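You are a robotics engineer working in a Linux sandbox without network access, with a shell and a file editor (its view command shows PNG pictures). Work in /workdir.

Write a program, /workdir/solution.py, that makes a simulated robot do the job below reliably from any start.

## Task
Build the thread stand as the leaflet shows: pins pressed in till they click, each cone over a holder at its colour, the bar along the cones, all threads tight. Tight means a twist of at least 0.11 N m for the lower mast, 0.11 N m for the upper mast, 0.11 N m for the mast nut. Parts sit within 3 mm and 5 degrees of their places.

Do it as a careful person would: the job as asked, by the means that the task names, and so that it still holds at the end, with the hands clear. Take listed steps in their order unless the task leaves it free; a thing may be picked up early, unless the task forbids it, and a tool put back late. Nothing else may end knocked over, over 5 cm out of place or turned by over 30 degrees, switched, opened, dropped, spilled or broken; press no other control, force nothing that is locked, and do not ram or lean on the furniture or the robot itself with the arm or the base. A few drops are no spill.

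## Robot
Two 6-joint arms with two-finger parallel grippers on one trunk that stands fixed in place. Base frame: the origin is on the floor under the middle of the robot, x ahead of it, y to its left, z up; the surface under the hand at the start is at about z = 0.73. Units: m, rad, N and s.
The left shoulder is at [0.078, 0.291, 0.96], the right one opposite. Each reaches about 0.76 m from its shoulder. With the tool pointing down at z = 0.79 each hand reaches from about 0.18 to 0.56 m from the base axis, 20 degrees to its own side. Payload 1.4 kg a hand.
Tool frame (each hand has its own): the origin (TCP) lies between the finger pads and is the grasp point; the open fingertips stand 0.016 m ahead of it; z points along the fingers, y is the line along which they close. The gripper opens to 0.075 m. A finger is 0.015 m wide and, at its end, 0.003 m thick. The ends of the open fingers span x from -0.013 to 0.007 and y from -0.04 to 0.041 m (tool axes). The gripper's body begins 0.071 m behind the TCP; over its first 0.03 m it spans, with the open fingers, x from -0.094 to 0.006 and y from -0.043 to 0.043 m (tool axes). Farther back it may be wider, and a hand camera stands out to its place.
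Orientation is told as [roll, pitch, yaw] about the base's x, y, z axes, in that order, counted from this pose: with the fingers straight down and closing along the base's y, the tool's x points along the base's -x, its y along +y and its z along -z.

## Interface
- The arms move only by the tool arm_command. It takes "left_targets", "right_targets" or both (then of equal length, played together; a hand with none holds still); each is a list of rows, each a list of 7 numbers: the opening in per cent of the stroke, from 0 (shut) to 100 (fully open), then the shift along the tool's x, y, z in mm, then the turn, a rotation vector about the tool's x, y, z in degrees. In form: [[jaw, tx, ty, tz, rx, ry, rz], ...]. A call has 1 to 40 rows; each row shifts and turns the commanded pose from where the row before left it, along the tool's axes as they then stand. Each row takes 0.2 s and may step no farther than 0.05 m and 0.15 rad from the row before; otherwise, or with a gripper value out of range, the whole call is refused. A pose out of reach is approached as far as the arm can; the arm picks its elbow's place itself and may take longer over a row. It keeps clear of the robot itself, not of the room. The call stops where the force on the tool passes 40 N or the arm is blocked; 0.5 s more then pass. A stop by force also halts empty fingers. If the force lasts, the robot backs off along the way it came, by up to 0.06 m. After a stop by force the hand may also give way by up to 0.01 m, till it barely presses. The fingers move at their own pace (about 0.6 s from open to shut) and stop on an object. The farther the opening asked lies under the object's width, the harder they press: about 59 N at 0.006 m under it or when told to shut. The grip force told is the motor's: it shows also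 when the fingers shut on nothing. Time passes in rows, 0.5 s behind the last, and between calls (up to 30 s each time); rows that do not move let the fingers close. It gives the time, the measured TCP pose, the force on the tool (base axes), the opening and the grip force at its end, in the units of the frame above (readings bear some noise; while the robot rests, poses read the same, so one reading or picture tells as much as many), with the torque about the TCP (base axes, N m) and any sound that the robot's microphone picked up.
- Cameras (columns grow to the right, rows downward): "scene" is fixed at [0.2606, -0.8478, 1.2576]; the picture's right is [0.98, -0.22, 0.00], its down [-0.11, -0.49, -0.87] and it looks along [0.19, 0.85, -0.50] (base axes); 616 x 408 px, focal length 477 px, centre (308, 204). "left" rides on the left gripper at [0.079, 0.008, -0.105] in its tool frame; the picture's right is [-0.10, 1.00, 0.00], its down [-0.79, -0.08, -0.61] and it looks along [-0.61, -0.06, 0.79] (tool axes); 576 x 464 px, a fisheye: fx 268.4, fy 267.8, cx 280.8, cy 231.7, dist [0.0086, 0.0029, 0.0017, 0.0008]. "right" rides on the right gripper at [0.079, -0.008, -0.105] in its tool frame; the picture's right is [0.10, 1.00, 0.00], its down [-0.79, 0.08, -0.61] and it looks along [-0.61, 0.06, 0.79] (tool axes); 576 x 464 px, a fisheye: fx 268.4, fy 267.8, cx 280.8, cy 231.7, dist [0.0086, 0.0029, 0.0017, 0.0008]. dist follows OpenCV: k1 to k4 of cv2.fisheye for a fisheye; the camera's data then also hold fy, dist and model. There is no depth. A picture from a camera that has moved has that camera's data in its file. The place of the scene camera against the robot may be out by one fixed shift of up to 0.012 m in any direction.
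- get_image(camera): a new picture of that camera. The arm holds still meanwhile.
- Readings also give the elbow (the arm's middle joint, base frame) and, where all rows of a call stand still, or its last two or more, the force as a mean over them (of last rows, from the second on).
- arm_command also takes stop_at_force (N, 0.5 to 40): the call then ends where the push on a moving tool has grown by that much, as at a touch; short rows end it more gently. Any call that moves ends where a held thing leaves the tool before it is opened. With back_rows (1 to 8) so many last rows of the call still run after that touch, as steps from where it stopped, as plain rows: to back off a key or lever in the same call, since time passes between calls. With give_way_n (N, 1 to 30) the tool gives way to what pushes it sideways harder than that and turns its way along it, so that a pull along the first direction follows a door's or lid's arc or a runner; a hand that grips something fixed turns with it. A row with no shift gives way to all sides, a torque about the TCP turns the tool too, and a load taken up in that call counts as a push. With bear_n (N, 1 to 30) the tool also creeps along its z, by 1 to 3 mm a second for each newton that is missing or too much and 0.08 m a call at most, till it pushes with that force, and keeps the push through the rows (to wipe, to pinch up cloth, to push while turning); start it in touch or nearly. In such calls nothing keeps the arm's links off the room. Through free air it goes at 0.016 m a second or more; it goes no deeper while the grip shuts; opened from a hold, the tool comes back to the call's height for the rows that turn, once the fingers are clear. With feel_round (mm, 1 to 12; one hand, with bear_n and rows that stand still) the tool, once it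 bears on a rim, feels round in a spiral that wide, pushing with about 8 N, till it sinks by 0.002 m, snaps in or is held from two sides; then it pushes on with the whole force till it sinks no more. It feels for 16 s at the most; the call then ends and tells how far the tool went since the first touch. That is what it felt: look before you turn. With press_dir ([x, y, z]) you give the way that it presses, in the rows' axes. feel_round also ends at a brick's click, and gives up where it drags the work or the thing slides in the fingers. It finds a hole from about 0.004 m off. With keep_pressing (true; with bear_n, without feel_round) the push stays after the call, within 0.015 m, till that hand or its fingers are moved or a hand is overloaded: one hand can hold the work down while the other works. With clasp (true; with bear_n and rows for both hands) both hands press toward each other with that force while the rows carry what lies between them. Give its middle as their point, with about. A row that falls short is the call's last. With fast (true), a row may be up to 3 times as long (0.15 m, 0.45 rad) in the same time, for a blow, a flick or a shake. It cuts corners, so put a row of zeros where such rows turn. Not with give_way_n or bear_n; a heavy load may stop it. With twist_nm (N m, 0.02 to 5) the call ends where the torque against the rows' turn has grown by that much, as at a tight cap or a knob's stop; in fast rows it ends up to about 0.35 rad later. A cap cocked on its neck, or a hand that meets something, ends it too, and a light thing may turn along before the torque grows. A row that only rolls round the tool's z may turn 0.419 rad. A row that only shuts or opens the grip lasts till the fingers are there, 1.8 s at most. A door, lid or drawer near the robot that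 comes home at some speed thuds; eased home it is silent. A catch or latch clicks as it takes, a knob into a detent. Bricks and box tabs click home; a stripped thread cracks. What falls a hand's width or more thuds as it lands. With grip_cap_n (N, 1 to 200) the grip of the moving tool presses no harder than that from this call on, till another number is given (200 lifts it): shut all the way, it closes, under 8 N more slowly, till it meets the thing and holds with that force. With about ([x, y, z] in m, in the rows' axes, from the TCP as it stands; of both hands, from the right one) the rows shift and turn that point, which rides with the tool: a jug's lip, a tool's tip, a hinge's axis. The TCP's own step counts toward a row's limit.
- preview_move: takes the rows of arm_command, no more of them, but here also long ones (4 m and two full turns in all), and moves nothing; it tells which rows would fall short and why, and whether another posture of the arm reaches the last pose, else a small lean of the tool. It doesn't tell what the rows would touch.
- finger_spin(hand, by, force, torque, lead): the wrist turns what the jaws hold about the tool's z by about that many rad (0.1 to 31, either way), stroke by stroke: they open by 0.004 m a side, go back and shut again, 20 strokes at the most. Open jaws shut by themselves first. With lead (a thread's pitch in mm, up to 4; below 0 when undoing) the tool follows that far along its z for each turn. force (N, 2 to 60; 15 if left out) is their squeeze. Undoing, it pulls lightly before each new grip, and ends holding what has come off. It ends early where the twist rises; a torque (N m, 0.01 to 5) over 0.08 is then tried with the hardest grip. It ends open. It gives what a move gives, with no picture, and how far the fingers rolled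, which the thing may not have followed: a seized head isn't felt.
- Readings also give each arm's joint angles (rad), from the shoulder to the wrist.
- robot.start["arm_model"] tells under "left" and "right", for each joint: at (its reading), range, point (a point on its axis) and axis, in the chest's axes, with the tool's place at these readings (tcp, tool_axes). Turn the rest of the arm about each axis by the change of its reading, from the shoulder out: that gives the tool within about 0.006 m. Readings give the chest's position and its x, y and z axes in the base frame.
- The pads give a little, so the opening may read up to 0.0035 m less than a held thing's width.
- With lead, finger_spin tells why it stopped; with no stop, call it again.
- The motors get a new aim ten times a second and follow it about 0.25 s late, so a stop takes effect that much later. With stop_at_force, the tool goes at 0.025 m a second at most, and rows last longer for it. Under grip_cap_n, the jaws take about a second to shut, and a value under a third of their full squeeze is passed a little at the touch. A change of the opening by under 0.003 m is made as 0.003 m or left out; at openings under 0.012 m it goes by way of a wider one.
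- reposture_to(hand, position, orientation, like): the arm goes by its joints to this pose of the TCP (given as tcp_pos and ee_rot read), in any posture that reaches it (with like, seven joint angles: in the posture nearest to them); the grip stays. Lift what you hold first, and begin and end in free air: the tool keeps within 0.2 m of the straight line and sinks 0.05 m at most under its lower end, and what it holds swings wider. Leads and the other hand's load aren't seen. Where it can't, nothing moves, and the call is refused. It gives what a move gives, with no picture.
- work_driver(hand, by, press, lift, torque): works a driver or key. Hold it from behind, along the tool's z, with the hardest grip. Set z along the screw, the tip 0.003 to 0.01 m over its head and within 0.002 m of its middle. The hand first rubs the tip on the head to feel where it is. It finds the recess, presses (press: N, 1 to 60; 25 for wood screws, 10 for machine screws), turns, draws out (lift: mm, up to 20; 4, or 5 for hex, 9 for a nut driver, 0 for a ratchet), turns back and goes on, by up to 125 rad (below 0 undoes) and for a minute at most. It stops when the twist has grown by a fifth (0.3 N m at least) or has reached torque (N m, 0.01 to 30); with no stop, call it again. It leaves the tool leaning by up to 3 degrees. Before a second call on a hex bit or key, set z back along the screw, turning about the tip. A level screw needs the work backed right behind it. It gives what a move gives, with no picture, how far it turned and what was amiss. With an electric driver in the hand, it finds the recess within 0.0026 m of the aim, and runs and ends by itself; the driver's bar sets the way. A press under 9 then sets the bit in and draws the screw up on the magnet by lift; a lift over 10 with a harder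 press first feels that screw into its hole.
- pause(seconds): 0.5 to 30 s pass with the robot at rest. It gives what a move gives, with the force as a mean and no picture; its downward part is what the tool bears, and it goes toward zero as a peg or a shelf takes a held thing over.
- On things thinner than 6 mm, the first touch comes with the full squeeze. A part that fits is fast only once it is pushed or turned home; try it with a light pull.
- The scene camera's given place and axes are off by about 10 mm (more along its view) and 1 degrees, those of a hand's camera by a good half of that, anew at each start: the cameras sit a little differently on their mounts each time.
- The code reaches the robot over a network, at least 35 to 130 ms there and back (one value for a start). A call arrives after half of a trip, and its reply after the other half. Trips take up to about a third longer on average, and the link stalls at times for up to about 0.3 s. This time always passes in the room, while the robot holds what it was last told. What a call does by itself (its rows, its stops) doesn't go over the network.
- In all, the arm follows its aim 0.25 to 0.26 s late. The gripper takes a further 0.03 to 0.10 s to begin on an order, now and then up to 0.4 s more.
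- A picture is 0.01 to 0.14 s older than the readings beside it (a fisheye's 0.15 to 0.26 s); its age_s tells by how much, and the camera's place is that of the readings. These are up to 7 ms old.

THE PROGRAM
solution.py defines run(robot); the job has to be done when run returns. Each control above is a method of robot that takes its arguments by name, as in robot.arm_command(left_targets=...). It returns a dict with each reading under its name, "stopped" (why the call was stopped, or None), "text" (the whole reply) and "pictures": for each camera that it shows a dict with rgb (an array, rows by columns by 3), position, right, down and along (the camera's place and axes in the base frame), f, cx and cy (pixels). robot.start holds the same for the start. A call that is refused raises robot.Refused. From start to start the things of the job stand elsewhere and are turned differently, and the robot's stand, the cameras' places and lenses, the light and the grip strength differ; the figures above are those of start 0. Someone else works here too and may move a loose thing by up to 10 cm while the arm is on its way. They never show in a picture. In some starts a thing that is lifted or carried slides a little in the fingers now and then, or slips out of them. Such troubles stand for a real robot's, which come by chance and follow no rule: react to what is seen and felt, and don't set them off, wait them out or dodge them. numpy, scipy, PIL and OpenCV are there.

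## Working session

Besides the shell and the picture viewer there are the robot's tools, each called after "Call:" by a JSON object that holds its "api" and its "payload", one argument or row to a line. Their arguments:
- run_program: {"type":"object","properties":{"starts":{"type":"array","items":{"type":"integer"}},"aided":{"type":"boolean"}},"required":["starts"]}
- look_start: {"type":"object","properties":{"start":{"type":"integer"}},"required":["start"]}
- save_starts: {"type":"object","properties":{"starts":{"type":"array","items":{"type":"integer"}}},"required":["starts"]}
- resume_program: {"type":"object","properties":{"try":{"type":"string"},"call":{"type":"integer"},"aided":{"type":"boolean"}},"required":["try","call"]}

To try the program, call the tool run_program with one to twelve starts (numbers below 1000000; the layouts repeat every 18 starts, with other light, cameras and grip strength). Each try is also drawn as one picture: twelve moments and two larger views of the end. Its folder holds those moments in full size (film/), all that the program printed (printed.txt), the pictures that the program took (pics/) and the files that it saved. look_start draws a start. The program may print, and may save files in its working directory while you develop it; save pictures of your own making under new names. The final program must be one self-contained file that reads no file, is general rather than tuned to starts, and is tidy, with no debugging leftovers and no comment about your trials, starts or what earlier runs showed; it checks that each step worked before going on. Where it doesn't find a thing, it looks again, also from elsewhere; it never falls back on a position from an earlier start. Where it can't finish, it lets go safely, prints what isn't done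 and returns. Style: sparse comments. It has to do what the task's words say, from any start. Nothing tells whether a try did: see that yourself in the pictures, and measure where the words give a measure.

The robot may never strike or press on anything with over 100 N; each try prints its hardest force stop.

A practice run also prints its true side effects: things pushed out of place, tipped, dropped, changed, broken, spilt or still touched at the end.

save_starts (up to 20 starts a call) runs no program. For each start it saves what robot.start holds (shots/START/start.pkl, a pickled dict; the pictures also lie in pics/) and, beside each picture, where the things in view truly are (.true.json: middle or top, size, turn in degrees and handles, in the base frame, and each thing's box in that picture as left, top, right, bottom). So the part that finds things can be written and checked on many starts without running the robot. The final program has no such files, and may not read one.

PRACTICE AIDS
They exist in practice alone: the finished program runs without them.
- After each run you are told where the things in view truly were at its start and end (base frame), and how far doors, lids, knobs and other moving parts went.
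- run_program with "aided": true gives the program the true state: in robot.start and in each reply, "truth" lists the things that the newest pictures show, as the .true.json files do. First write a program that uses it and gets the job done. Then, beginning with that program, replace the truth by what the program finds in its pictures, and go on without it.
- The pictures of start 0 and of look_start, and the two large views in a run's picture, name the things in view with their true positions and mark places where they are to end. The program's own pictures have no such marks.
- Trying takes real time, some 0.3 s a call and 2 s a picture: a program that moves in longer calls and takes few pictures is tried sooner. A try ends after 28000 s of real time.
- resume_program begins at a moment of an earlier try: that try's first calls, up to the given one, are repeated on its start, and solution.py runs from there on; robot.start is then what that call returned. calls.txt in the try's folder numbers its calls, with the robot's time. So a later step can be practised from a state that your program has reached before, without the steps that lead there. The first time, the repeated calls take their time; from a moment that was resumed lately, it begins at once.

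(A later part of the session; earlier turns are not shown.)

```bash
cd /workdir && cat src/30_vision.py src/35_finding.py
```

```text
# ---------------------------------------------------------------- seeing

class View:
    """A hand camera's picture; T is where the camera is held to be."""

    def __init__(self, picture):
        self.rgb = picture["rgb"]
        self.f, self.c = np.array([picture["f"], picture["fy"]]), np.array([picture["cx"], picture["cy"]])
        self.k = picture["dist"]
        axes = np.array([picture["right"], picture["down"], picture["along"]]).T
        self.T = pose(Rot.from_matrix(axes).as_matrix(), picture["position"])
        rows, cols = np.indices(self.rgb.shape[:2])
        self.inside = np.hypot(cols - self.c[0], rows - self.c[1]) < 280
        self.inside[:3] = self.inside[-3:] = self.inside[:, :3] = self.inside[:, -3:] = False
        self.gain, self.covers = 170 / max(np.percentile(self.rgb[self.inside], 90), 30), []

    @property
    @lru_cache(6)
    def img(self):
        return cv2.GaussianBlur(self.rgb.astype(np.float32) * np.float32(self.gain), (0, 0), 0.6)

    def pixels(self, X):
        r = np.hypot(X[..., 0], X[..., 1]) + 1e-12
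        t = np.arctan2(r, X[..., 2])
        bent = t * (1 + np.polyval(np.r_[self.k[::-1], 0], np.minimum(t * t, 2.0)))
        return X[..., :2] * (bent / r)[..., None] * self.f + self.c

    def project(self, X):
        return self.pixels(tf(inv(self.T), X))

    def rays(self, uv):
        m = (np.asarray(uv, float) - self.c) / self.f
        bent = t = norm(m, axis=-1, keepdims=True) + 1e-12
        for _ in range(4):
            t = bent / (1 + np.polyval(np.r_[self.k[::-1], 0], t * t))
        return np.concatenate([m / bent * np.sin(t), np.cos(t)], -1) @ self.T[:3, :3].T

    @staticmethod
    def sample(image, uv, how=cv2.INTER_LINEAR):
        grid = uv.astype(np.float32).reshape(-1, uv.shape[-2], 2)
        return cv2.remap(image, grid, None, how).reshape(uv.shape[:-1] + image.shape[2:])

    def cover(self, owner, T, slices):
        """Notes what a thing hides of the picture."""
        for X in slices:
            X = tf(inv(self.T) @ T, X)
            uv = self.pixels(X)
            if X[:, 2].min() > -0.02 and np.ptp(uv, axis=0).max() < 500:
                hull = cv2.convexHull(np.round(uv).astype(np.int32))
                self.covers.append((norm(X.mean(0)) if owner != "hand" else norm(X, axis=1).min(), owner, hull))
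        self.covers.sort(key=lambda c: -c[0])

    def depth(self, but=()):
        out = np.full(self.inside.shape, 9.0, np.float32)
        for distance, owner, hull in self.covers:
            if owner not in but:
                cv2.fillConvexPoly(out, hull, distance)
        return np.where(self.inside, cv2.erode(out, np.ones((5, 5), np.uint8)), 0).astype(np.float32)

    @lru_cache(18)
    def tints(self):
        """Each pixel's colour against that of the bare table."""
        L = np.log(self.img + 4)
        F = np.dstack([L.mean(-1), L[..., 0] - L[..., 2], L[..., 1] - (L[..., 0] + L[..., 2]) / 2])
        uv = np.moveaxis(np.indices(F.shape[:2], np.float32)[::-1], 0, -1)
        place = (uv - np.float32(self.c)) / 280
        basis = np.dstack([np.ones_like(L[..., 0]), place, (place ** 2).sum(-1)])
        rays = self.rays(uv[::4, ::4])
        X = self.T[:3, 3] + rays * (self.T[2, 3] - TABLE) / np.maximum(-rays[..., 2:], 1e-3)
        bare = (np.abs(X[..., 0] - 0.5) < 0.17) & (np.abs(X[..., 1]) < 0.46) & (self.depth()[::4, ::4] > 1)
        A, S = basis[::4, ::4][bare], F[::4, ::4][bare]
        model = np.zeros((4, 3))
        model[0] = np.median(S if len(S) > 50 else F[self.inside], 0)
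        for width in (3, 2, 1.5, 1) if len(S) > 50 else ():
            w = A / (1 + np.square((S - A @ model) / (0.1, 0.03, 0.02) / width).sum(1, keepdims=True)) ** 2
            model = np.linalg.solve(w.T @ A + np.diag([0, 2, 2, 2]), w.T @ S)
        return F - basis @ np.float32(model)

    @lru_cache(8)
    def slope(self, blur):
        soft = cv2.GaussianBlur(self.img, (0, 0), blur)
        return [cv2.Sobel(soft, cv2.CV_32F, *d, ksize=1) * (0.6 + 0.7 * blur) for d in ((1, 0), (0, 1))]


class Sight:
    """A shape's edges as one view should show them; the shape lies at offset in the frame T."""

    def __init__(self, view, depth, shape, T, offset=np.eye(4)):
        self.view = view
        C = inv(view.T) @ T
        E = shape.edges(inv(C @ offset)[:3, 3])
        E = np.c_[tf(offset, E[:, :3]), E[:, 3:6] @ offset[:3, :3].T, E[:, 6:]]
        X = tf(C, E[:, :3])
        uv = view.pixels(X)
        free = view.sample(depth, uv, cv2.INTER_NEAREST) > norm(X, axis=1)
        self.share = free.mean()
        self.E, X, self.uv = E[free], X[free], uv[free]
        tangent = view.pixels(X + 1e-4 * self.E[:, 3:6] @ C[:3, :3].T) - self.uv
        self.tangent = tangent / (norm(tangent, axis=1, keepdims=True) + 1e-12)
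        self.normal = self.tangent[:, ::-1] * (1, -1)
        D = np.stack([(view.pixels(X + 1e-5 * C[:3, k]) - self.uv) / 1e-5 for k in range(3)], -1)
        self.flow = np.concatenate([D, np.cross(self.E[:, None, :3], D)], -1)
        self.J = np.einsum("nk,nkj->nj", self.normal, self.flow)
        self.upright = np.abs(self.E[:, 5]) > 0.5
        self.signed = self.E[:, 6:].any(1)
        self.step = (self.E[:, 6:] / (norm(self.E[:, 6:], axis=1, keepdims=True) + 1e-9)).astype(np.float32)

    def strength(self, G):
        return np.where(self.signed, np.maximum((G * self.step).sum(-1), 0), norm(G, axis=-1))

    def scores(self, moves, blur):
        """How well the picture bears out each small move of the shape."""
        uv = self.uv + (moves @ self.flow.reshape(-1, 6).T).reshape(len(moves), -1, 2)
        gx, gy = (self.view.sample(g, uv) for g in self.view.slope(blur))
        n = self.normal.astype(np.float32)
        across = self.strength(gx * n[:, :1] + gy * n[:, 1:])
        along = norm(gx * n[:, 1:] - gy * n[:, :1], axis=-1)
        s = np.maximum(across - 0.7 * along, 0)
        return (s / (s + 12)).sum(1)

    def offsets(self, reach):
        """The way to the likeliest edge along each normal, in pixels, and its weight."""
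        s = np.arange(-reach - 1, reach + 1.01, 0.5)
        P = sum(self.view.sample(self.view.img, self.uv + s[:, None, None] * self.normal + k * self.tangent)
                for k in (-1, 0, 1)) / 3
        S, s = self.strength(P[2:] - P[:-2]), s[1:-1]
        peaks = np.where((S[1:-1] >= S[:-2]) & (S[1:-1] > S[2:]), S[1:-1], 0)
        k = (np.minimum(peaks, 30) * np.exp(-0.5 * (s[1:-1, None] / (0.6 * reach)) ** 2)).argmax(0) + 1
        i = np.arange(len(k))
        a, b, c = S[k - 1, i], S[k, i], S[k + 1, i]
        return s[k] + 0.25 * np.clip((a - c) / (a - 2 * b + c - 1e-9), -1, 1), np.clip((peaks[k - 1, i] - 3) / 9, 0, 1)


class Fit:
    """The pose of joined things that best explains some views, from a guess T (covariance in its own axes)."""

    def __init__(self, views, things, T, cov, search=True):
        self.pieces = [(v, v.depth([t, *t.under]), t.shape, inv(things[0].T) @ t.T) for v in views for t in things]
        self.guess, self.prior = T, np.linalg.inv(cov)
        self.merit, self.T, self.info, self.score, self.count, self.share = -np.inf, T, np.zeros((6, 6)), 0.0, 0, 0.0
        starts = self.search(cov) if search else [T]
        results = [self.refine(start) for start in starts]
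        if results:
            self.merit, self.T, self.info, self.score, self.count, self.share = max(results, key=lambda r: r[0])

    def sights(self, T):
        sights = [Sight(view, depth, shape, T, offset) for view, depth, shape, offset in self.pieces]
        return [s for s in sights if len(s.E) > 5]

    def search(self, cov):
        rng = np.random.default_rng(0)
        sights = self.sights(self.guess)
        if not sights:
            return []
        root = np.linalg.cholesky(cov)
        flow = np.vstack([s.J for s in sights]) @ root
        size, axes = np.linalg.eigh(flow.T @ flow / len(flow))
        size = np.sqrt(np.maximum(size, 1e-9))
        draws = rng.normal(size=(int(np.clip(150 * np.prod(np.maximum(size / 1.5, 1)), 200, 2500)), 6)) * 1.2
        grain = float(np.clip(np.prod(np.maximum(4 * size, 1.5)) ** (1 / 6) / 2, 1, 3))
        for blur in (round(grain), 1, 1):
            value = sum(s.scores(draws @ axes.T @ root.T, blur) for s in sights) - 0.5 * (draws ** 2).sum(1)
            best = []
            for k in np.argsort(-value)[:200]:
                if all(norm((draws[k] - other) * size) > 2.0 for other in best):
                    best.append(draws[k])
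                if len(best) == 5:
                    break
            jitter = rng.normal(size=(60, 6)) * np.minimum(0.8 * blur / size, 0.5) * (np.arange(60) > 0)[:, None]
            draws = np.vstack([b + jitter for b in best])
        return [self.guess @ twist(root @ axes @ b) for b in best[:3]]

    def refine(self, T):
        """Least squares on the edges; a seventh unknown is how much blur swells the upright outlines."""
        info, score, count, share, merit = np.zeros((7, 7)), 0.0, 0, 0.0, -np.inf
        prior = block_diag(self.prior, 0.4 ** -2)
        for reach in (4, 3, 2, 2):
            sights = self.sights(T)
            if not sights:
                break
            J = np.vstack([np.c_[s.J, s.upright] for s in sights])
            offset, weight = np.hstack([s.offsets(reach) for s in sights])
            off, move, sigma = np.r_[untwist(inv(self.guess) @ T), 0], np.zeros(7), 0.25 * reach
            for _ in range(4):
                w = weight / (1 + ((offset - J @ move) / sigma) ** 2) ** 2 / (2 * sigma) ** 2
                info = J.T @ (w[:, None] * J)
                move = np.linalg.solve(info + prior, J.T @ (w * offset) - prior @ off)
            T = T @ twist(move[:6])
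            hits = (weight * np.exp(-0.5 * ((offset - J @ move) / 0.7) ** 2)).sum()
            score, count, share = hits / len(J), len(J), max(s.share for s in sights)
            merit = hits - 0.3 * count - 0.5 * (off + move) @ prior @ (off + move)
        return merit, T, info[:6, :6], score, count, share

    @property
    def cov(self):
        return np.linalg.inv(self.info + self.prior)


def camera_doubt(view, T, metres, radians):
    """What the doubt about a camera's pose means for a thing at T, in that thing's axes."""
    A = adjoint(inv(T) @ view.T)
    return A @ spread(*[metres] * 3, *[radians] * 3) @ A.T


def fingertips(views):
    """The two open fingertips in a camera's picture, from pictures with changing backgrounds."""
    grey = np.percentile([v.img.mean(-1) for v in views], 75, axis=0).astype(np.float32)
    cx, cy = views[0].c.astype(int)
    dark = np.percentile(grey[cy + 40:cy + 90, cx - 130:cx + 130], 15)
    light = np.percentile(grey[cy - 100:cy - 70, cx - 100:cx + 100], 40)
    fine = cv2.resize(grey, None, fx=4, fy=4, interpolation=cv2.INTER_CUBIC)
    tips = []
    for x0, x1 in ((cx - 125, cx), (cx + 10, cx + 135)):
        window = fine[4 * (cy - 70):4 * (cy + 30), 4 * x0:4 * x1]
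        level = (dark + light) / 2
        for _ in range(2):
            _, parts = cv2.connectedComponents((window < level).astype(np.uint8))
            rows, cols = np.nonzero(parts == np.bincount(np.r_[0, parts[-1][parts[-1] > 0]]).argmax())
            top, middle = rows.min(), cols[rows < rows.min() + 12].mean()
            level = (dark + np.median(window[max(top - 24, 0):top + 1, max(int(middle) - 20, 0):int(middle) + 20])) / 2
        tips.append((x0 + (middle - 1.5) / 4, cy - 70 + (top - 2) / 4))
    return np.array(tips)




# ---------------------------------------------------------------- finding things
# A paint is a tint against the bare table (lightness, red over blue, green over both, as logarithms) and its scatter.

PAINTS = {"table": ((0, 0, 0), (0.1, 0.02, 0.012)), "plate": ((-0.47, -0.07, 0.02), (0.12, 0.025, 0.015)),
          "cream": ((0.15, 0.09, 0.005), (0.2, 0.022, 0.015)), "wood": ((-0.5, 0.46, 0.07), (0.25, 0.06, 0.02)),
          "yellow": ((-0.3, 1.25, 0.42), (0.3, 0.3, 0.12)), "steel": ((-0.32, 0.02, 0.005), (0.1, 0.03, 0.015)),
          "dark": ((-1.2, 0.015, 0), (0.28, 0.04, 0.025)), "black": ((-1.85, -0.02, 0), (0.3, 0.07, 0.04)),
          "brown": ((-1.5, 0.6, -0.01), (0.3, 0.1, 0.04)), "blue": ((-1.0, -0.62, 0.01), (0.35, 0.1, 0.04)),
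          "red": ((-1.5, 1.04, -0.57), (0.35, 0.15, 0.08))}
CELL = 0.004
CELLS = np.moveaxis(np.mgrid[0.12:0.82:CELL, -0.68:0.68:CELL], 0, -1)


def likeness(tints, paint):
    mean, scatter = np.float32(PAINTS[paint])
    return 1 / (1 + (np.square((tints - mean) / scatter).sum(-1) / 8) ** 2)


def evidence(views, X, paint, against="table", but=()):
    """For points: 1 where all views show this paint there, -1 where they show the other. Also how many views told."""
    total, count = np.zeros(X.shape[:-1]), np.zeros(X.shape[:-1])
    for view in views:
        uv = view.project(X)
        free = view.sample(view.depth(but), uv, cv2.INTER_NEAREST) > norm(X - view.T[:3, 3], axis=-1)
        tints = view.sample(view.tints(), uv)
        total += free * (likeness(tints, paint) - (likeness(tints, against) if against else 0))
        count += free
    return total / (count + 0.5), count


def cells_at(z):
    return np.dstack([CELLS, np.full(CELLS.shape[:2], TABLE + z)])


def bare_table(views):
    """How surely each cell was seen to be bare table."""
    bare = [evidence([view], cells_at(0), "table", None)[0] for view in views]
    return np.float32(np.minimum(np.sum(bare, 0), 1))


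def sweep(views, bare, paint, outline, z, yaws=(0.0,), allowed=True):
    """Places on the table where a flat cut through a thing, at the height z, would explain the colours seen."""
    seen = evidence(views, cells_at(z), paint)[0].astype(np.float32)
    filled, half = np.maximum(seen, 0) ** 2, int(norm(outline, axis=1).max() / CELL) + 10
    near = np.moveaxis(np.mgrid[-half:half + 1, -half:half + 1], 0, -1) * CELL
    sides = np.roll(outline, -1, 0) - outline
    normals = sides[:, ::-1] * (1, -1) / norm(sides, axis=1, keepdims=True)

    def outside(P):
        return (P @ normals.T - (outline * normals).sum(1)).max(-1)

    def mean(image, mask):
        return cv2.filter2D(image, -1, np.float32(mask / mask.sum()), borderType=cv2.BORDER_CONSTANT)

    scores = []
    for yaw in yaws:
        gap = outside(near @ rotv([0, 0, yaw])[:2, :2])
        score = mean(seen, gap < max(-0.002, gap.min() + 0.0025)) - 1.5 * mean(filled, (gap > 0.005) & (gap < 0.016))
        scores.append(score * np.minimum(2.5 * mean(bare, (gap > 0.008) & (gap < 0.035)), 1))
    best, turn = np.where(allowed, np.max(scores, 0), -1), np.argmax(scores, 0)
    while best.max() > 0.15:
        cell = np.unravel_index(best.argmax(), best.shape)
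        p, yaw = CELLS[cell], yaws[turn[cell]]
        for _ in range(2):
            own = outside((CELLS - p) @ rotv([0, 0, yaw])[:2, :2]) < 0.006
            weight = filled[own] + 1e-9
            p = np.average(CELLS[own], 0, weight)
            (xx, xy), (_, yy) = np.cov(CELLS[own].T, aweights=weight)
            yaw += wrap(math.atan2(2 * xy, xx - yy) / 2 - yaw, math.pi) * (len(yaws) > 1)
        yield float(best[cell]), flat(*p, yaw)
        best[outside((CELLS - CELLS[cell]) @ rotv([0, 0, yaw])[:2, :2]) < 0.02] = -1


def standing(views, bare, shape, paint, allowed=True, foot=0.0):
    if isinstance(shape, Lathe):
        z, yaws = 0.45 * shape.height, (0.0,)
        outline = ring((0, 0, 0), shape.radius_at(z), 12)
    else:
        z, yaws = shape.height - 0.004 * (paint != "plate"), np.arange(45) * 4 * DEG
        outline = corners(-shape.x, shape.x, -shape.y, shape.y, 0)
    for score, T in sweep(views, bare, paint, outline[:, :2], foot + z, yaws, allowed):
        yield score, raised(T, foot)


def confirm(views, thing, slack, share=0.4):
    """Fits a thing's edges in the views that show most of it. Gives the mean score, the pose and the merit."""
    sizes = [(len(s.E) * s.share / norm(v.T[:3, 3] - thing.p), k) for k, v in enumerate(views)
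             for s in [Sight(v, v.depth([thing, *thing.under]), thing.shape, thing.T)] if s.share > share]
    best = [views[k] for _, k in sorted(sizes, reverse=True)[:3 + thing.fallen]]
    if not best:
        return 0.0, thing.T, -np.inf
    turn = slack / max(norm(thing.shape.balls[:, :3] @ thing.T[:2, :3].T, axis=1).max(), 0.05)
    T = Fit(best, [thing], thing.T, thing.doubt(slack, 0.0005, 0.002, turn)).T
    cov = level_spread(T, 0.001, 0.0005, 0.002, 0.005)
    fits = [Fit([v], [thing], T, cov + camera_doubt(v, T, 0.001, 0.002), False) for v in best]
    return float(np.mean([fit.score for fit in fits])), T, float(np.mean([fit.merit for fit in fits]))


def relief(things):
    """The height of what stands on each cell."""
    top = np.zeros(CELLS.shape[:2], np.float32)
    for X in sorted((tf(t.T, X) for t in things for X in t.shape.slices), key=lambda X: X[:, 2].max()):
        outline = np.int32(np.round((X[:, 1::-1] - CELLS[0, 0, ::-1]) / CELL))
        cv2.fillConvexPoly(top, cv2.convexHull(outline), X[:, 2].max() - TABLE)
    return top


def lookup(grid, X):
    index = np.int32(np.round((X - np.r_[CELLS[0, 0], TABLE + CELL / 2][:X.shape[-1]]) / CELL))
    return grid[tuple(np.clip(index[..., k], 0, n - 1) for k, n in enumerate(grid.shape))]


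def signs(view, paint):
    """How much each pixel speaks for a paint; steel mirrors its surroundings and shows mostly by its contrast."""
    tints = view.tints()
    shown = likeness(tints, paint) - np.maximum(likeness(tints, "table"), likeness(tints, "plate"))
    if paint == "steel":
        contrast = cv2.GaussianBlur(np.hypot(*np.gradient(tints[..., 0])), (0, 0), 1.2) ** 2
        shown = np.maximum(shown / 2, 2 * contrast / (contrast + 0.04 ** 2) - 1)
        shown = (shown + cv2.morphologyEx(shown, cv2.MORPH_CLOSE, cv2.getStructuringElement(cv2.MORPH_ELLIPSE, (11, 11)))) / 2
    return shown


def volume(views, paint, base):
    """The evidence for a paint in each cell of the space over the table."""
    X = np.float32(np.stack([cells_at(z) for z in np.arange(CELL / 2, 0.15, CELL)], 2))
    total, count = np.zeros((2, *X.shape[:3]), np.float32)
    for view in views:
        depths = view.depth(), view.depth([base])
        shown = np.minimum(signs(view, paint), np.where(depths[1] < 9, 0.2 if paint == "steel" else 1, 1)).astype(np.float32)
        for k in range(X.shape[2]):
            uv, distance = view.project(X[:, :, k]), norm(X[:, :, k] - view.T[:3, 3], axis=-1)
            weight = (view.sample(depths[k * CELL > PLATE], uv, cv2.INTER_NEAREST) > distance) * (0.3 / distance) ** 2
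            total[:, :, k] += weight * view.sample(shown, uv)
            count[:, :, k] += weight
    return total / (count + 0.5)


def resting(seen, top, known, shape):
    """The likeliest poses of a part that has come to rest anyhow: on the table, on other things or across them."""
    every = 1 + int(shape.radius > 0.02)
    known = cv2.GaussianBlur(known, (0, 0), 0.025 / CELL)
    likely = seen.max(-1) * np.minimum(2.5 * known, 1)
    cells = CELLS[::every, ::every].reshape(-1, 2)[np.argsort(-likely[::every, ::every], axis=None)[:2500 // every ** 2]]
    for pitches in shape.pitches:
        R = np.array([rotv([0, pitch, 0]) for pitch in pitches])
        skin, found = (shape.skin - shape.middle) @ R.transpose(0, 2, 1), []
        for yaw in np.arange(0, 360, 4 if len(pitches) > 1 else 90) * DEG:
            turn = rotv([0, 0, yaw])
            heights = (lookup(top, cells[:, None, None] + skin[..., :1] * turn[:2, 0]) - skin[..., 2]).max(-1)
            middle, A = np.c_[cells, TABLE + heights.min(1)], turn @ R[heights.argmin(1)]
            inner, outer = (lookup(seen, middle[:, None] + (X - shape.middle) @ A.transpose(0, 2, 1))
                            for X in (shape.inner, shape.outer))
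            score = (inner.mean(1) - np.maximum(outer, 0).mean(1)) * np.minimum(2.5 * lookup(known, cells), 1)
            found += [(score[k], pose(A[k], middle[k] - A[k] @ shape.middle)) for k in np.argsort(-score)[:40]]
        kept = []
        for score, T in sorted(found, key=lambda f: -f[0]):
            if score < 0.12 or len(kept) == (10 if len(pitches) > 1 else 4):
                break
            if not any(norm(tf(T - other, shape.middle)) < 0.015 + 0.25 * shape.size
                       and np.trace(T[:3, :3].T @ other[:3, :3]) > (2 if len(pitches) > 1 else -2) for other in kept):
                kept.append(T)
                yield score, T


def label_order(sightings):
    """The colours of the base's labels, from views of it and its pose in each."""
    cost = np.zeros((4, 4))
    for view, T in sightings:
        depth = view.depth()
        for k, x in enumerate(STATIONS):
            X = tf(T, np.mgrid[x - 0.022:x + 0.0221:0.002, -0.048:-0.0359:0.002, PLATE:1].reshape(3, -1).T)
            uv = view.project(X)
            if np.all(view.sample(depth, uv, cv2.INTER_NEAREST) > norm(X - view.T[:3, 3], axis=1) - 0.04):
                tints = view.sample(view.tints(), uv)
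                hue = tints[tints[:, 0] < np.median(tints[:, 0])].mean(0)[1:]
                cost[k] += [norm((hue - 0.7 * np.array(PAINTS[c][0][1:])) * (1, 2)) for c in COLOURS]
    return tuple(COLOURS[c] for c in min(itertools.permutations(range(4)), key=lambda order: cost[range(4), order].sum()))
```

```bash
cd /workdir && cat src/40_arm.py src/50_plan.py
```

```text
# ---------------------------------------------------------------- the arms

STROKE = 0.075
STRAIGHT = 0.3
REACH = np.array([0.5, 0.45, 0.4, 0.22, 0.18, 0.1])
STIFFNESS = np.array([80, 80, 80, 10, 10, 10])
# The robot rounds the steps of a row; given in these units, they add up to a known aim.
GRAIN = np.repeat([0.0001, 0.01 * DEG], 3)
FRICTION = np.array([4, 10.5, 7.5, 7, 7.5, 6.5]) / 1000
APEX = np.array([(0.0036, -0.0404, 0.016), (0.0036, 0.0404, 0.016)])


class Calibration:
    """Where a hand and its camera truly are, given the joint readings."""
    # joint offsets, sag under gravity, play of the first two joints, arm's foot, flange, camera
    SIGMA = np.r_[[0.015] * 3, [0.035] * 3, 0.0005, 0.001, 0.002, 0.0005, 0.002, [0.003] * 3, [0.015] * 3,
                  [0.0006] * 3, [0.004] * 3, [0.005] * 3, [0.009] * 3]
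    MEAN = np.r_[[0] * 6, 0.0005, 0.001, 0.001, 0.002, 0.005, [0] * 18]

    def __init__(self, kin, lens, mount):
        self.kin, self.lens, self.nominal, self.tips = kin, lens, mount, None
        self.set(self.MEAN)

    def set(self, x):
        self.x = x
        self.foot = shift(*self.kin.foot) @ twist(x[11:17]) @ shift(*-self.kin.foot)
        self.flange, self.mount = twist(x[17:23]), self.nominal @ twist(x[23:29])

    def terms(self, q, way):
        """How the first eleven parameters turn each joint."""
        T, P, A = self.kin.chain(q)
        P, A = np.moveaxis(P, -2, 0), np.moveaxis(A, -2, 0)
        weights = [(1.5, (P[1] + P[2]) / 2), (1.0, (P[2] + P[3]) / 2), (1.55, (P[4] + T[..., :3, 3]) / 2)]
        M = np.tile(np.eye(6, 11), (*np.shape(q)[:-1], 1, 1))
        for j in (1, 2, 3):
            lever = sum(9.81 * mass * (centre - P[j]) for mass, centre in weights[j - 1:])
            M[..., j, j + 5] = A[j, ..., 1] * lever[..., 0] - A[j, ..., 0] * lever[..., 1]
        M[..., 0, 9], M[..., 1, 10] = -way, np.tanh(M[..., 1, 6] / 0.3)
        return M

    def tool(self, q, way=0.0):
        return self.foot @ self.kin.fk(q + self.terms(q, way) @ self.x[:11]) @ self.flange

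    def camera(self, q, way):
        """The camera's pose, and how it moves with the parameters (a twist in the base frame)."""
        M = self.terms(q, way)
        T, P, A = self.kin.chain(q + M @ self.x[:11])
        T = self.foot @ T @ self.flange
        J = np.hstack([np.vstack([np.cross(P, A).T, A.T]) @ M, adjoint(shift(*self.kin.foot)),
                       adjoint(T), adjoint(T @ self.mount)])
        return T @ self.mount, J


def calibrate(arms, sightings):
    """Fits the arms' errors to their fingertips and to sightings of the base; those of a group saw it in one place."""
    groups = sorted({s.group for s in sightings})
    places = {s.group: s.view.T @ s.seen for s in sightings}
    places = {g: flat(*T[:2, 3], yaw_of(T)) for g, T in places.items()}
    n = len(Calibration.SIGMA)
    for _ in range(8):
        size = n * len(arms) + 3 * len(groups)
        H, b = np.eye(size), np.zeros(size)
        for k, arm in enumerate(arms):
            cal, own = arm.cal, np.arange(n) + n * k
            H[own, own] = cal.SIGMA ** -2
            b[own] = (cal.MEAN - cal.x) / cal.SIGMA ** 2
            if cal.tips is not None:
                pixels = [cal.lens.pixels(tf(inv(cal.mount @ twist(d)), APEX)).ravel()
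                          for d in np.vstack([np.zeros(6), 1e-5 * np.eye(6)])]
                J = (np.array(pixels[1:]) - pixels[0]).T / 1e-5
                H[np.ix_(own[23:], own[23:])] += J.T @ J / 0.5 ** 2
                b[own[23:]] += J.T @ (cal.tips.ravel() - pixels[0]) / 0.5 ** 2
        for s in sightings:
            arm, B = s.view.arm, places[s.group]
            camera, J = arm.cal.camera(s.view.q, s.view.way)
            r = untwist(inv(s.seen) @ inv(camera) @ B)
            J = np.hstack([adjoint(inv(B)) @ J, -np.eye(6)[:, [0, 1, 5]]])
            own = np.r_[np.arange(n) + n * arms.index(arm), np.arange(3) + n * len(arms) + 3 * groups.index(s.group)]
            s.misfit = r @ s.weight @ r
            W = s.weight / (1 + s.misfit / 20)
            H[np.ix_(own, own)] += J.T @ W @ J
            b[own] += J.T @ W @ r
        step = np.linalg.solve(H, b)
        for k, arm in enumerate(arms):
            arm.cal.set(arm.cal.x + step[n * k:n * k + n])
        for g, move in zip(groups, step[n * len(arms):].reshape(-1, 3)):
            places[g] = places[g] @ flat(*move, z=0)
    return places


class Sighting:
    """Where the base lay in one picture."""

    def __init__(self, view, fit, group):
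        self.view, self.seen, self.group, self.misfit = view, inv(view.T) @ fit.T, group, 0.0
        cov = 2 * np.linalg.inv(fit.info + np.eye(6)) + camera_doubt(view, fit.T, 0.0006, 0.002)
        self.weight = np.linalg.inv(cov)


class Arm:
    def __init__(self, robot, name):
        start = robot.start
        self.robot, self.name = robot, name
        self.kin = Kinematics(start["arm_model"][name], np.array(start["chest position"]))
        self.q, self.way = self.kin.q0, 0.0
        self.read(start)
        lens = View(start["pictures"][name])
        self.cal = Calibration(self.kin, lens, inv(self.reading) @ lens.T)
        self.command, self.adrift, self.jaw = self.reading, True, STROKE
        self.bias, self.friction = np.zeros(6), FRICTION
        self.held, self.grip, self.barred = None, None, []

    def read(self, reply):
        def get(key):
            return np.array(reply[f"{self.name}_{key}"])
        self.reading = pose(Rot.from_euler("xyz", get("ee_rot")).as_matrix() @ DOWN, get("tcp_pos"))
        q, coarse = self.kin.ik(self.reading), get("joint angles")[[0, 1, 3, 4, 5, 6]]
        if q is None or np.abs(q - coarse).max() > 0.01:
            q = coarse
        self.way = float(np.clip(self.way + (q[0] - self.q[0]) / 0.002, -1, 1))
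        self.q, self.force, self.moment = q, get("contact_force"), get("moment")
        self.width, self.squeeze = float(get("grip_width")), float(get("grip_force"))
        self.text, self.stopped = reply["text"], reply["stopped"]

    @property
    def T(self):
        return self.cal.tool(self.q, self.way)

    def bearing(self, p):
        return math.atan2(p[1] - self.kin.foot[1], p[0] - self.kin.foot[0])

    def span(self, p):
        return norm((p - self.kin.foot)[:2])

    def balls(self, Q, width=None, load=True):
        """Spheres that fill the arm, the hand and what it holds, for some postures."""
        Q = np.atleast_2d(Q)
        T, P, _ = self.kin.chain(Q + self.cal.terms(Q, 0) @ self.cal.x[:11])
        hand = hand_balls(max(self.width, self.jaw) if width is None else width, self.cal.mount)
        if self.held and load:
            hand = np.vstack([hand, np.c_[tf(self.grip, self.held.shape.balls[:, :3]), self.held.shape.balls[:, 3]]])
        links = [(P[:, j] + s * (P[:, j + 1] - P[:, j]))[:, None] for j, parts in ((1, 4), (2, 6), (3, 2))
                 for s in np.arange(1, parts + 1) / parts]
        X = np.concatenate([*links, hand[:, :3] @ T[:, :3, :3].transpose(0, 2, 1) + T[:, None, :3, 3]], 1)
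        return tf(self.cal.foot, X), np.r_[[0.045] * len(links), hand[:, 3]]

    def solve(self, T, margin=0.03):
        """The joint readings at which the hand truly has the pose T."""
        aim = T
        for _ in range(3):
            q = self.kin.ik(aim)
            if q is None:
                if aim is not T:
                    return None
                aim = self.reading @ inv(self.T) @ T
                continue
            aim = T @ inv(self.cal.tool(q, self.way)) @ self.kin.fk(q)
        return self.kin.ik(aim, margin)

    def play(self, poses, jaws=None, **options):
        """Commands these poses, a row each. Tells whether all rows ran."""
        jaws = [self.jaw] * len(poses) if jaws is None else jaws
        for first in range(0, len(poses), 40):
            aim, rows = self.command, []
            for T, jaw in zip(poses[first:first + 40], jaws[first:]):
                step = np.round(untwist(inv(aim) @ T) / GRAIN) * GRAIN
                aim = aim @ twist(step)
                rows.append([float(np.clip(jaw / STROKE * 100, 0, 100)), *map(float, step[:3] * 1000),
                             *map(float, step[3:] / DEG)])
            try:
                self.read(self.robot.arm_command(**{self.name + "_targets": rows}, **options))
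            except self.robot.Refused as refusal:
                raise Trouble(f"a move of the {self.name} arm was refused: {refusal}") from refusal
            self.command, self.jaw = aim, jaw
            ran, lost = not self.stopped and "out of reach" not in self.text, "left the tool" in self.text
            if not ran:
                self.command, self.adrift = self.reading, True
                if "now the measured one" not in self.text and not lost:
                    self.realign()
            if lost:
                self.read(self.robot.pause(seconds=0.5))
            if self.held and not self.jaw and self.width < 0.0035:
                part, self.held = self.held, None
                raise Slip(part)
            if not ran:
                return False
        return True

    def realign(self):
        """Makes the robot's aim known again: rows count from it, and a stop leaves it only near the reading."""
        T = self.reading
        angles = Rot.from_matrix(T[:3, :3] @ DOWN).as_euler("xyz")
        try:
            self.read(self.robot.reposture_to(hand=self.name, position=T[:3, 3].tolist(), orientation=angles.tolist(),
                                              like=np.insert(self.q, 2, 0).tolist()))
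            self.command, self.adrift = T, False
        except self.robot.Refused:
            rows = [[self.jaw / STROKE * 100, 0, 0, -0.5, 0, 0, 0]] * 4
            self.read(self.robot.arm_command(**{self.name + "_targets": rows}, stop_at_force=0.5))
            self.command = self.reading
            dev_note(self, "reposture refused")  #dev

    def steps(self, waypoints, pace):
        """Postures from the present one through the waypoints, a row apart, easing out at the end."""
        path = [self.q]
        for q in waypoints:
            T = self.kin.fk(np.linspace(path[-1], q, 9))
            moves = np.array([untwist(inv(a) @ b) for a, b in zip(T, T[1:])])
            size = 8 * max(norm(moves[:, :3], axis=1).max() / pace, norm(moves[:, 3:], axis=1).max() / min(0.135, 5 * pace))
            path += list(np.linspace(path[-1], q, int(size) + 2)[1:]) + [q] * int(size > 3 and q is not waypoints[-1])
        last = path.pop()
        if np.abs(last - path[-1]) @ REACH > 0.006:
            path += [path[-1] + share * (last - path[-1]) for share in (0.55, 0.85)]
        return np.array(path + [last])

    def lead(self, path, slack=0.002):
        """The commands for a path: each joint that has to move is led by what friction holds it back."""
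        commands, way = [], np.zeros(6)
        far = np.abs(path[-1] - path[0]) + np.ptp(path, axis=0) > 2 * slack
        for k in range(1, len(path)):
            ahead = path[min(k + 1, len(path) - 1)] - path[k - 1]
            way = np.where(far & (np.abs(ahead) > 1e-4), np.sign(ahead), way)
            commands.append(path[k] + self.bias + way * self.friction)
        return np.array(commands), way

    def learn(self, command, way, moved):
        """Notes how far the joints have stayed behind their commands."""
        way = np.where((way == 0) & (np.abs(moved) > 0.003), np.sign(moved), way)
        lag = command - self.q - self.bias
        news = np.where(way == 0, (lag - np.clip(lag, -self.friction, self.friction)) / 2,
                        np.where(np.abs(moved) > 0.002, lag - way * self.friction, 0.003 * way))
        self.bias = np.clip(self.bias + 0.45 * news, -0.04, 0.04)
        self.friction = np.clip(self.friction + 0.15 * news * way, 0.3 * FRICTION, 2 * FRICTION)

    def rows_to(self, commands):
        poses = [self.command]
        low = np.maximum(self.kin.limit[:, 0] + 0.005, [-9, -9, STRAIGHT, -9, -9, -9])
        for T in self.kin.fk(np.clip(commands, low, self.kin.limit[:, 1] - 0.005)):
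            step = untwist(inv(poses[-1]) @ T)
            n = int(max(norm(step[:3]) / 0.049, norm(step[3:]) / 0.148)) + 1
            poses += [poses[-1] @ twist(step * k / n) for k in range(1, n)] + [T]
        return poses[1:]

    def follow(self, waypoints, pace=0.035, learn=True, push=None, **options):
        """Moves through some postures. push is a point of the tool and a force that it exerts meanwhile."""
        path = self.steps(waypoints, pace)
        commands, way = self.lead(path)
        if push:
            commands += [self.strain(q, *push) for q in path[1:]]
        poses = self.rows_to(commands)
        ran = self.play(poses + poses[-1:], **options)
        dev_lag(self, path, commands, way, ran, learn and not push)  #dev
        if ran and learn and not push:
            self.learn(commands[-1], way, self.q - path[0])
        return ran

    def postures(self, poses):
        path = [self.solve(T, 0.01) for T in poses]
        if any(q is None for q in path):
            raise Trouble(f"a move is out of the {self.name} arm's reach")
        return path

    def slide(self, T, pace=0.012, **options):
        """Moves the hand in a straight line."""
        start = self.T
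        step = untwist(inv(start) @ T)
        n = int(max(norm(step[:3]) / 0.02, norm(step[3:]) / 0.1)) + 1
        return self.follow(self.postures([start @ twist(step * k / n) for k in range(1, n + 1)]), pace, **options)

    def settle(self, T, tolerance=0.001, point=(0, 0, 0), tries=6, upright=0.4):
        """Nudges the joints till a point of the tool is where the pose T puts it; height counts less."""
        goal, scale = tf(T, point), np.array([1, 1, upright, 0.06, 0.06, 0.04])
        for attempt in range(tries + 1):
            now = self.T
            error = np.r_[goal - tf(now, point), untwist(T @ inv(now))[3:]] * scale
            if norm(error) < tolerance or attempt == tries:
                break
            _, P, A = self.kin.chain(self.q)
            J = np.vstack([np.cross(A, tf(now, point) - P).T, A.T]) * scale[:, None]
            best = (np.inf, None)
            for mask in range(1, 64):
                use = np.array([mask >> j & 1 for j in range(6)], bool)
                dq = np.zeros(6)
                dq[use] = np.linalg.lstsq(J[:, use], error, rcond=None)[0]
                cost = norm(error - J @ dq) ** 2 + norm(J[:, use] * 0.0025) ** 2
                if cost < best[0] and np.abs(dq[use]).min() > 0.002 and np.abs(dq).max() < 0.15:
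                    best = (cost, dq)
            if best[1] is None or not self.follow([self.q + best[1]]):
                break
        return norm(error)

    def strain(self, q, point, force):
        """How far the commands have to lie beyond q for a point of the tool to exert this force."""
        T, P, A = self.kin.chain(q)
        return np.cross(A, tf(T, point) - P) @ force / STIFFNESS

    def bear(self, T, point, force, rows=3):
        """Exerts a force at the pose T without the soft joints giving way sideways."""
        q = self.postures([T])[0]
        goal = q + self.bias + self.strain(q, point, force)
        start = self.kin.ik(self.command)
        return self.play(self.rows_to([*np.linspace(goal if start is None else start, goal, rows + 1)[1:], goal]))

    def set_jaw(self, width):
        """Takes the push off the joints, then opens or shuts the fingers."""
        poses = self.rows_to([self.q + self.bias] * 2)
        self.play(poses + poses[-1:] * 2, [self.jaw] * len(poses) + [width] * 2)
# ---------------------------------------------------------------- keeping clear

CHEST = [Thing("slab", Block(0.335, 0.87, 0, 0.14), flat(0, 0)), Thing("pole", Block(0.12, 0.08, 0, 0.7), flat(0, 0))]
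# The work area: a wall may stand to its left, other things to its right, and the leaflet leans back from its far end.
Bounds = namedtuple("Bounds", "left right far")


def apart(moving, still):
    """How far each sphere of an arm, in each of its postures, is from the other arm."""
    (X, r), ([Y], s) = moving, still
    return (np.sqrt(np.maximum((X ** 2).sum(-1)[..., None] + (Y ** 2).sum(-1) - 2 * X @ Y.T, 0)) - s).min(-1) - r


class Room:
    """What one arm has to keep clear of."""

    def __init__(self, arm, other, things, bounds, width=None, load=True):
        self.arm, self.bounds, self.width, self.load = arm, bounds, width, load
        self.things = CHEST + [t for t in things if t is not arm.held and (not other or t is not other.held)]
        self.solids, self.other = Solids(self.things), other.balls(other.q) if other else None

    def plus(self, things):
        self.things = self.things + things
        self.solids = Solids(self.things)
        return self

    def clearance(self, Q):
        X, r = self.arm.balls(Q, self.width, self.load)
        gap = X[..., 2] - TABLE
        low = (gap < 0.34) | (X[..., 0] < 0.15)
        gap[low] = np.minimum(gap[low], self.solids.distance(X[low]))
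        left, right, far = self.bounds
        beside = np.maximum(X[..., 1] - right, X[..., 2] - TABLE - 0.28)
        behind = np.maximum(0.8 * (far - X[..., 0]) + 0.58 * (X[..., 2] - TABLE), X[..., 2] - TABLE - 0.28)
        gap = np.min([gap, left - X[..., 1], beside, behind], axis=0)
        own = np.concatenate([X[:, :3], np.tile(self.arm.kin.foot + np.outer([0, 0.04], UP), (len(X), 1, 1))], 1)
        gap[:, 12:] = np.minimum(gap[:, 12:], norm(X[:, 12:, None] - own[:, None], axis=-1).min(-1) - 0.055)
        if self.other:
            gap = np.minimum(gap, apart((X, 0), self.other) - 0.035)
        return (gap - r).min(-1)

    def above(self, q):
        """Some postures that lift the hand from where q has it."""
        T = self.arm.kin.fk(q)
        out = unit(T[:3, 3] * (1, 1, 0) - self.arm.kin.foot * (1, 1, 0))
        for rise, back in ((0.03, 0), (0.07, 0), (0.13, 0), (0.2, 0.03), (0.03, 0.06), (0.1, 0.08), (0.2, 0.12)):
            for tip in (0, 0.15, 0.3, 0.5):
                lifted = self.arm.kin.ik(pose(rotv(np.cross(out, UP) * tip) @ T[:3, :3],
                                              T[:3, 3] + rise * UP - back * out), 0.05)
                if lifted is not None:
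                    yield lifted
                    break

    def detours(self, ends, count):
        """Postures high up between two others; for a wide search also ones round about each of these."""
        kin, rng = self.arm.kin, np.random.default_rng(count)
        a, b = kin.fk(ends)[:, :3, 3]
        for _ in range(count):
            p = a + rng.random() * (b - a) + rng.normal(0, 0.07, 3)
            p[2] = rng.uniform(0.95, 1.2)
            yield kin.ik(tool_pose(p, self.arm.bearing(p) + rng.normal(0, 0.4), rng.uniform(0.2, 1.1)), 0.05)
        for q in list(ends) * (count - 40):
            T = kin.fk(q + rng.normal(0, 0.03, 6) / REACH)
            yield kin.ik(shift(0, 0, rng.uniform(0, 0.12)) @ T @ shift(0, 0, -rng.uniform(0, 0.12)), 0.05)

    def route(self, goal, margin=0.025, count=40):
        """Waypoints to a posture, or None."""
        kin = self.arm.kin
        ends = np.array([self.arm.q, goal])
        tips, given = kin.fk(ends)[:, :3, 3], self.clearance(ends) - 0.002

        def free(a, b):
            Q = np.linspace(a, b, int(np.abs(a - b) @ REACH / 0.012) + 2)
            away = norm(kin.fk(Q)[:, None, :3, 3] - tips, axis=-1)
            need = np.minimum((given + 0.12 * away).min(1), margin)
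            return all(np.all(self.clearance(Q[k::4]) >= need[k::4]) for k in range(min(4, len(Q))))

        if free(*ends):
            return [goal]
        nodes = [*ends, *self.above(ends[0]), *self.above(goal), *self.detours(ends, count)]
        nodes = np.array([q for q in nodes if q is not None])
        nodes = nodes[(np.arange(len(nodes)) < 2) | (self.clearance(nodes) > min(given.min(), margin))]
        cost, checked = np.abs(nodes[:, None] - nodes) @ REACH + 0.1, {(0, 1): False}
        cost[0, 1] = cost[1, 0] = 0
        for _ in range(10 * count):
            before = dijkstra(cost, indices=0, return_predecessors=True)[1]
            if before[1] < 0:
                return None
            path = [1]
            while path[0]:
                path.insert(0, before[path[0]])
            for a, b in zip(path, path[1:]):
                if (a, b) not in checked:
                    checked[a, b] = checked[b, a] = free(nodes[a], nodes[b])
                if not checked[a, b]:
                    cost[a, b] = cost[b, a] = 0
                    break
            else:
                return list(nodes[path[1:]])
        return None
```

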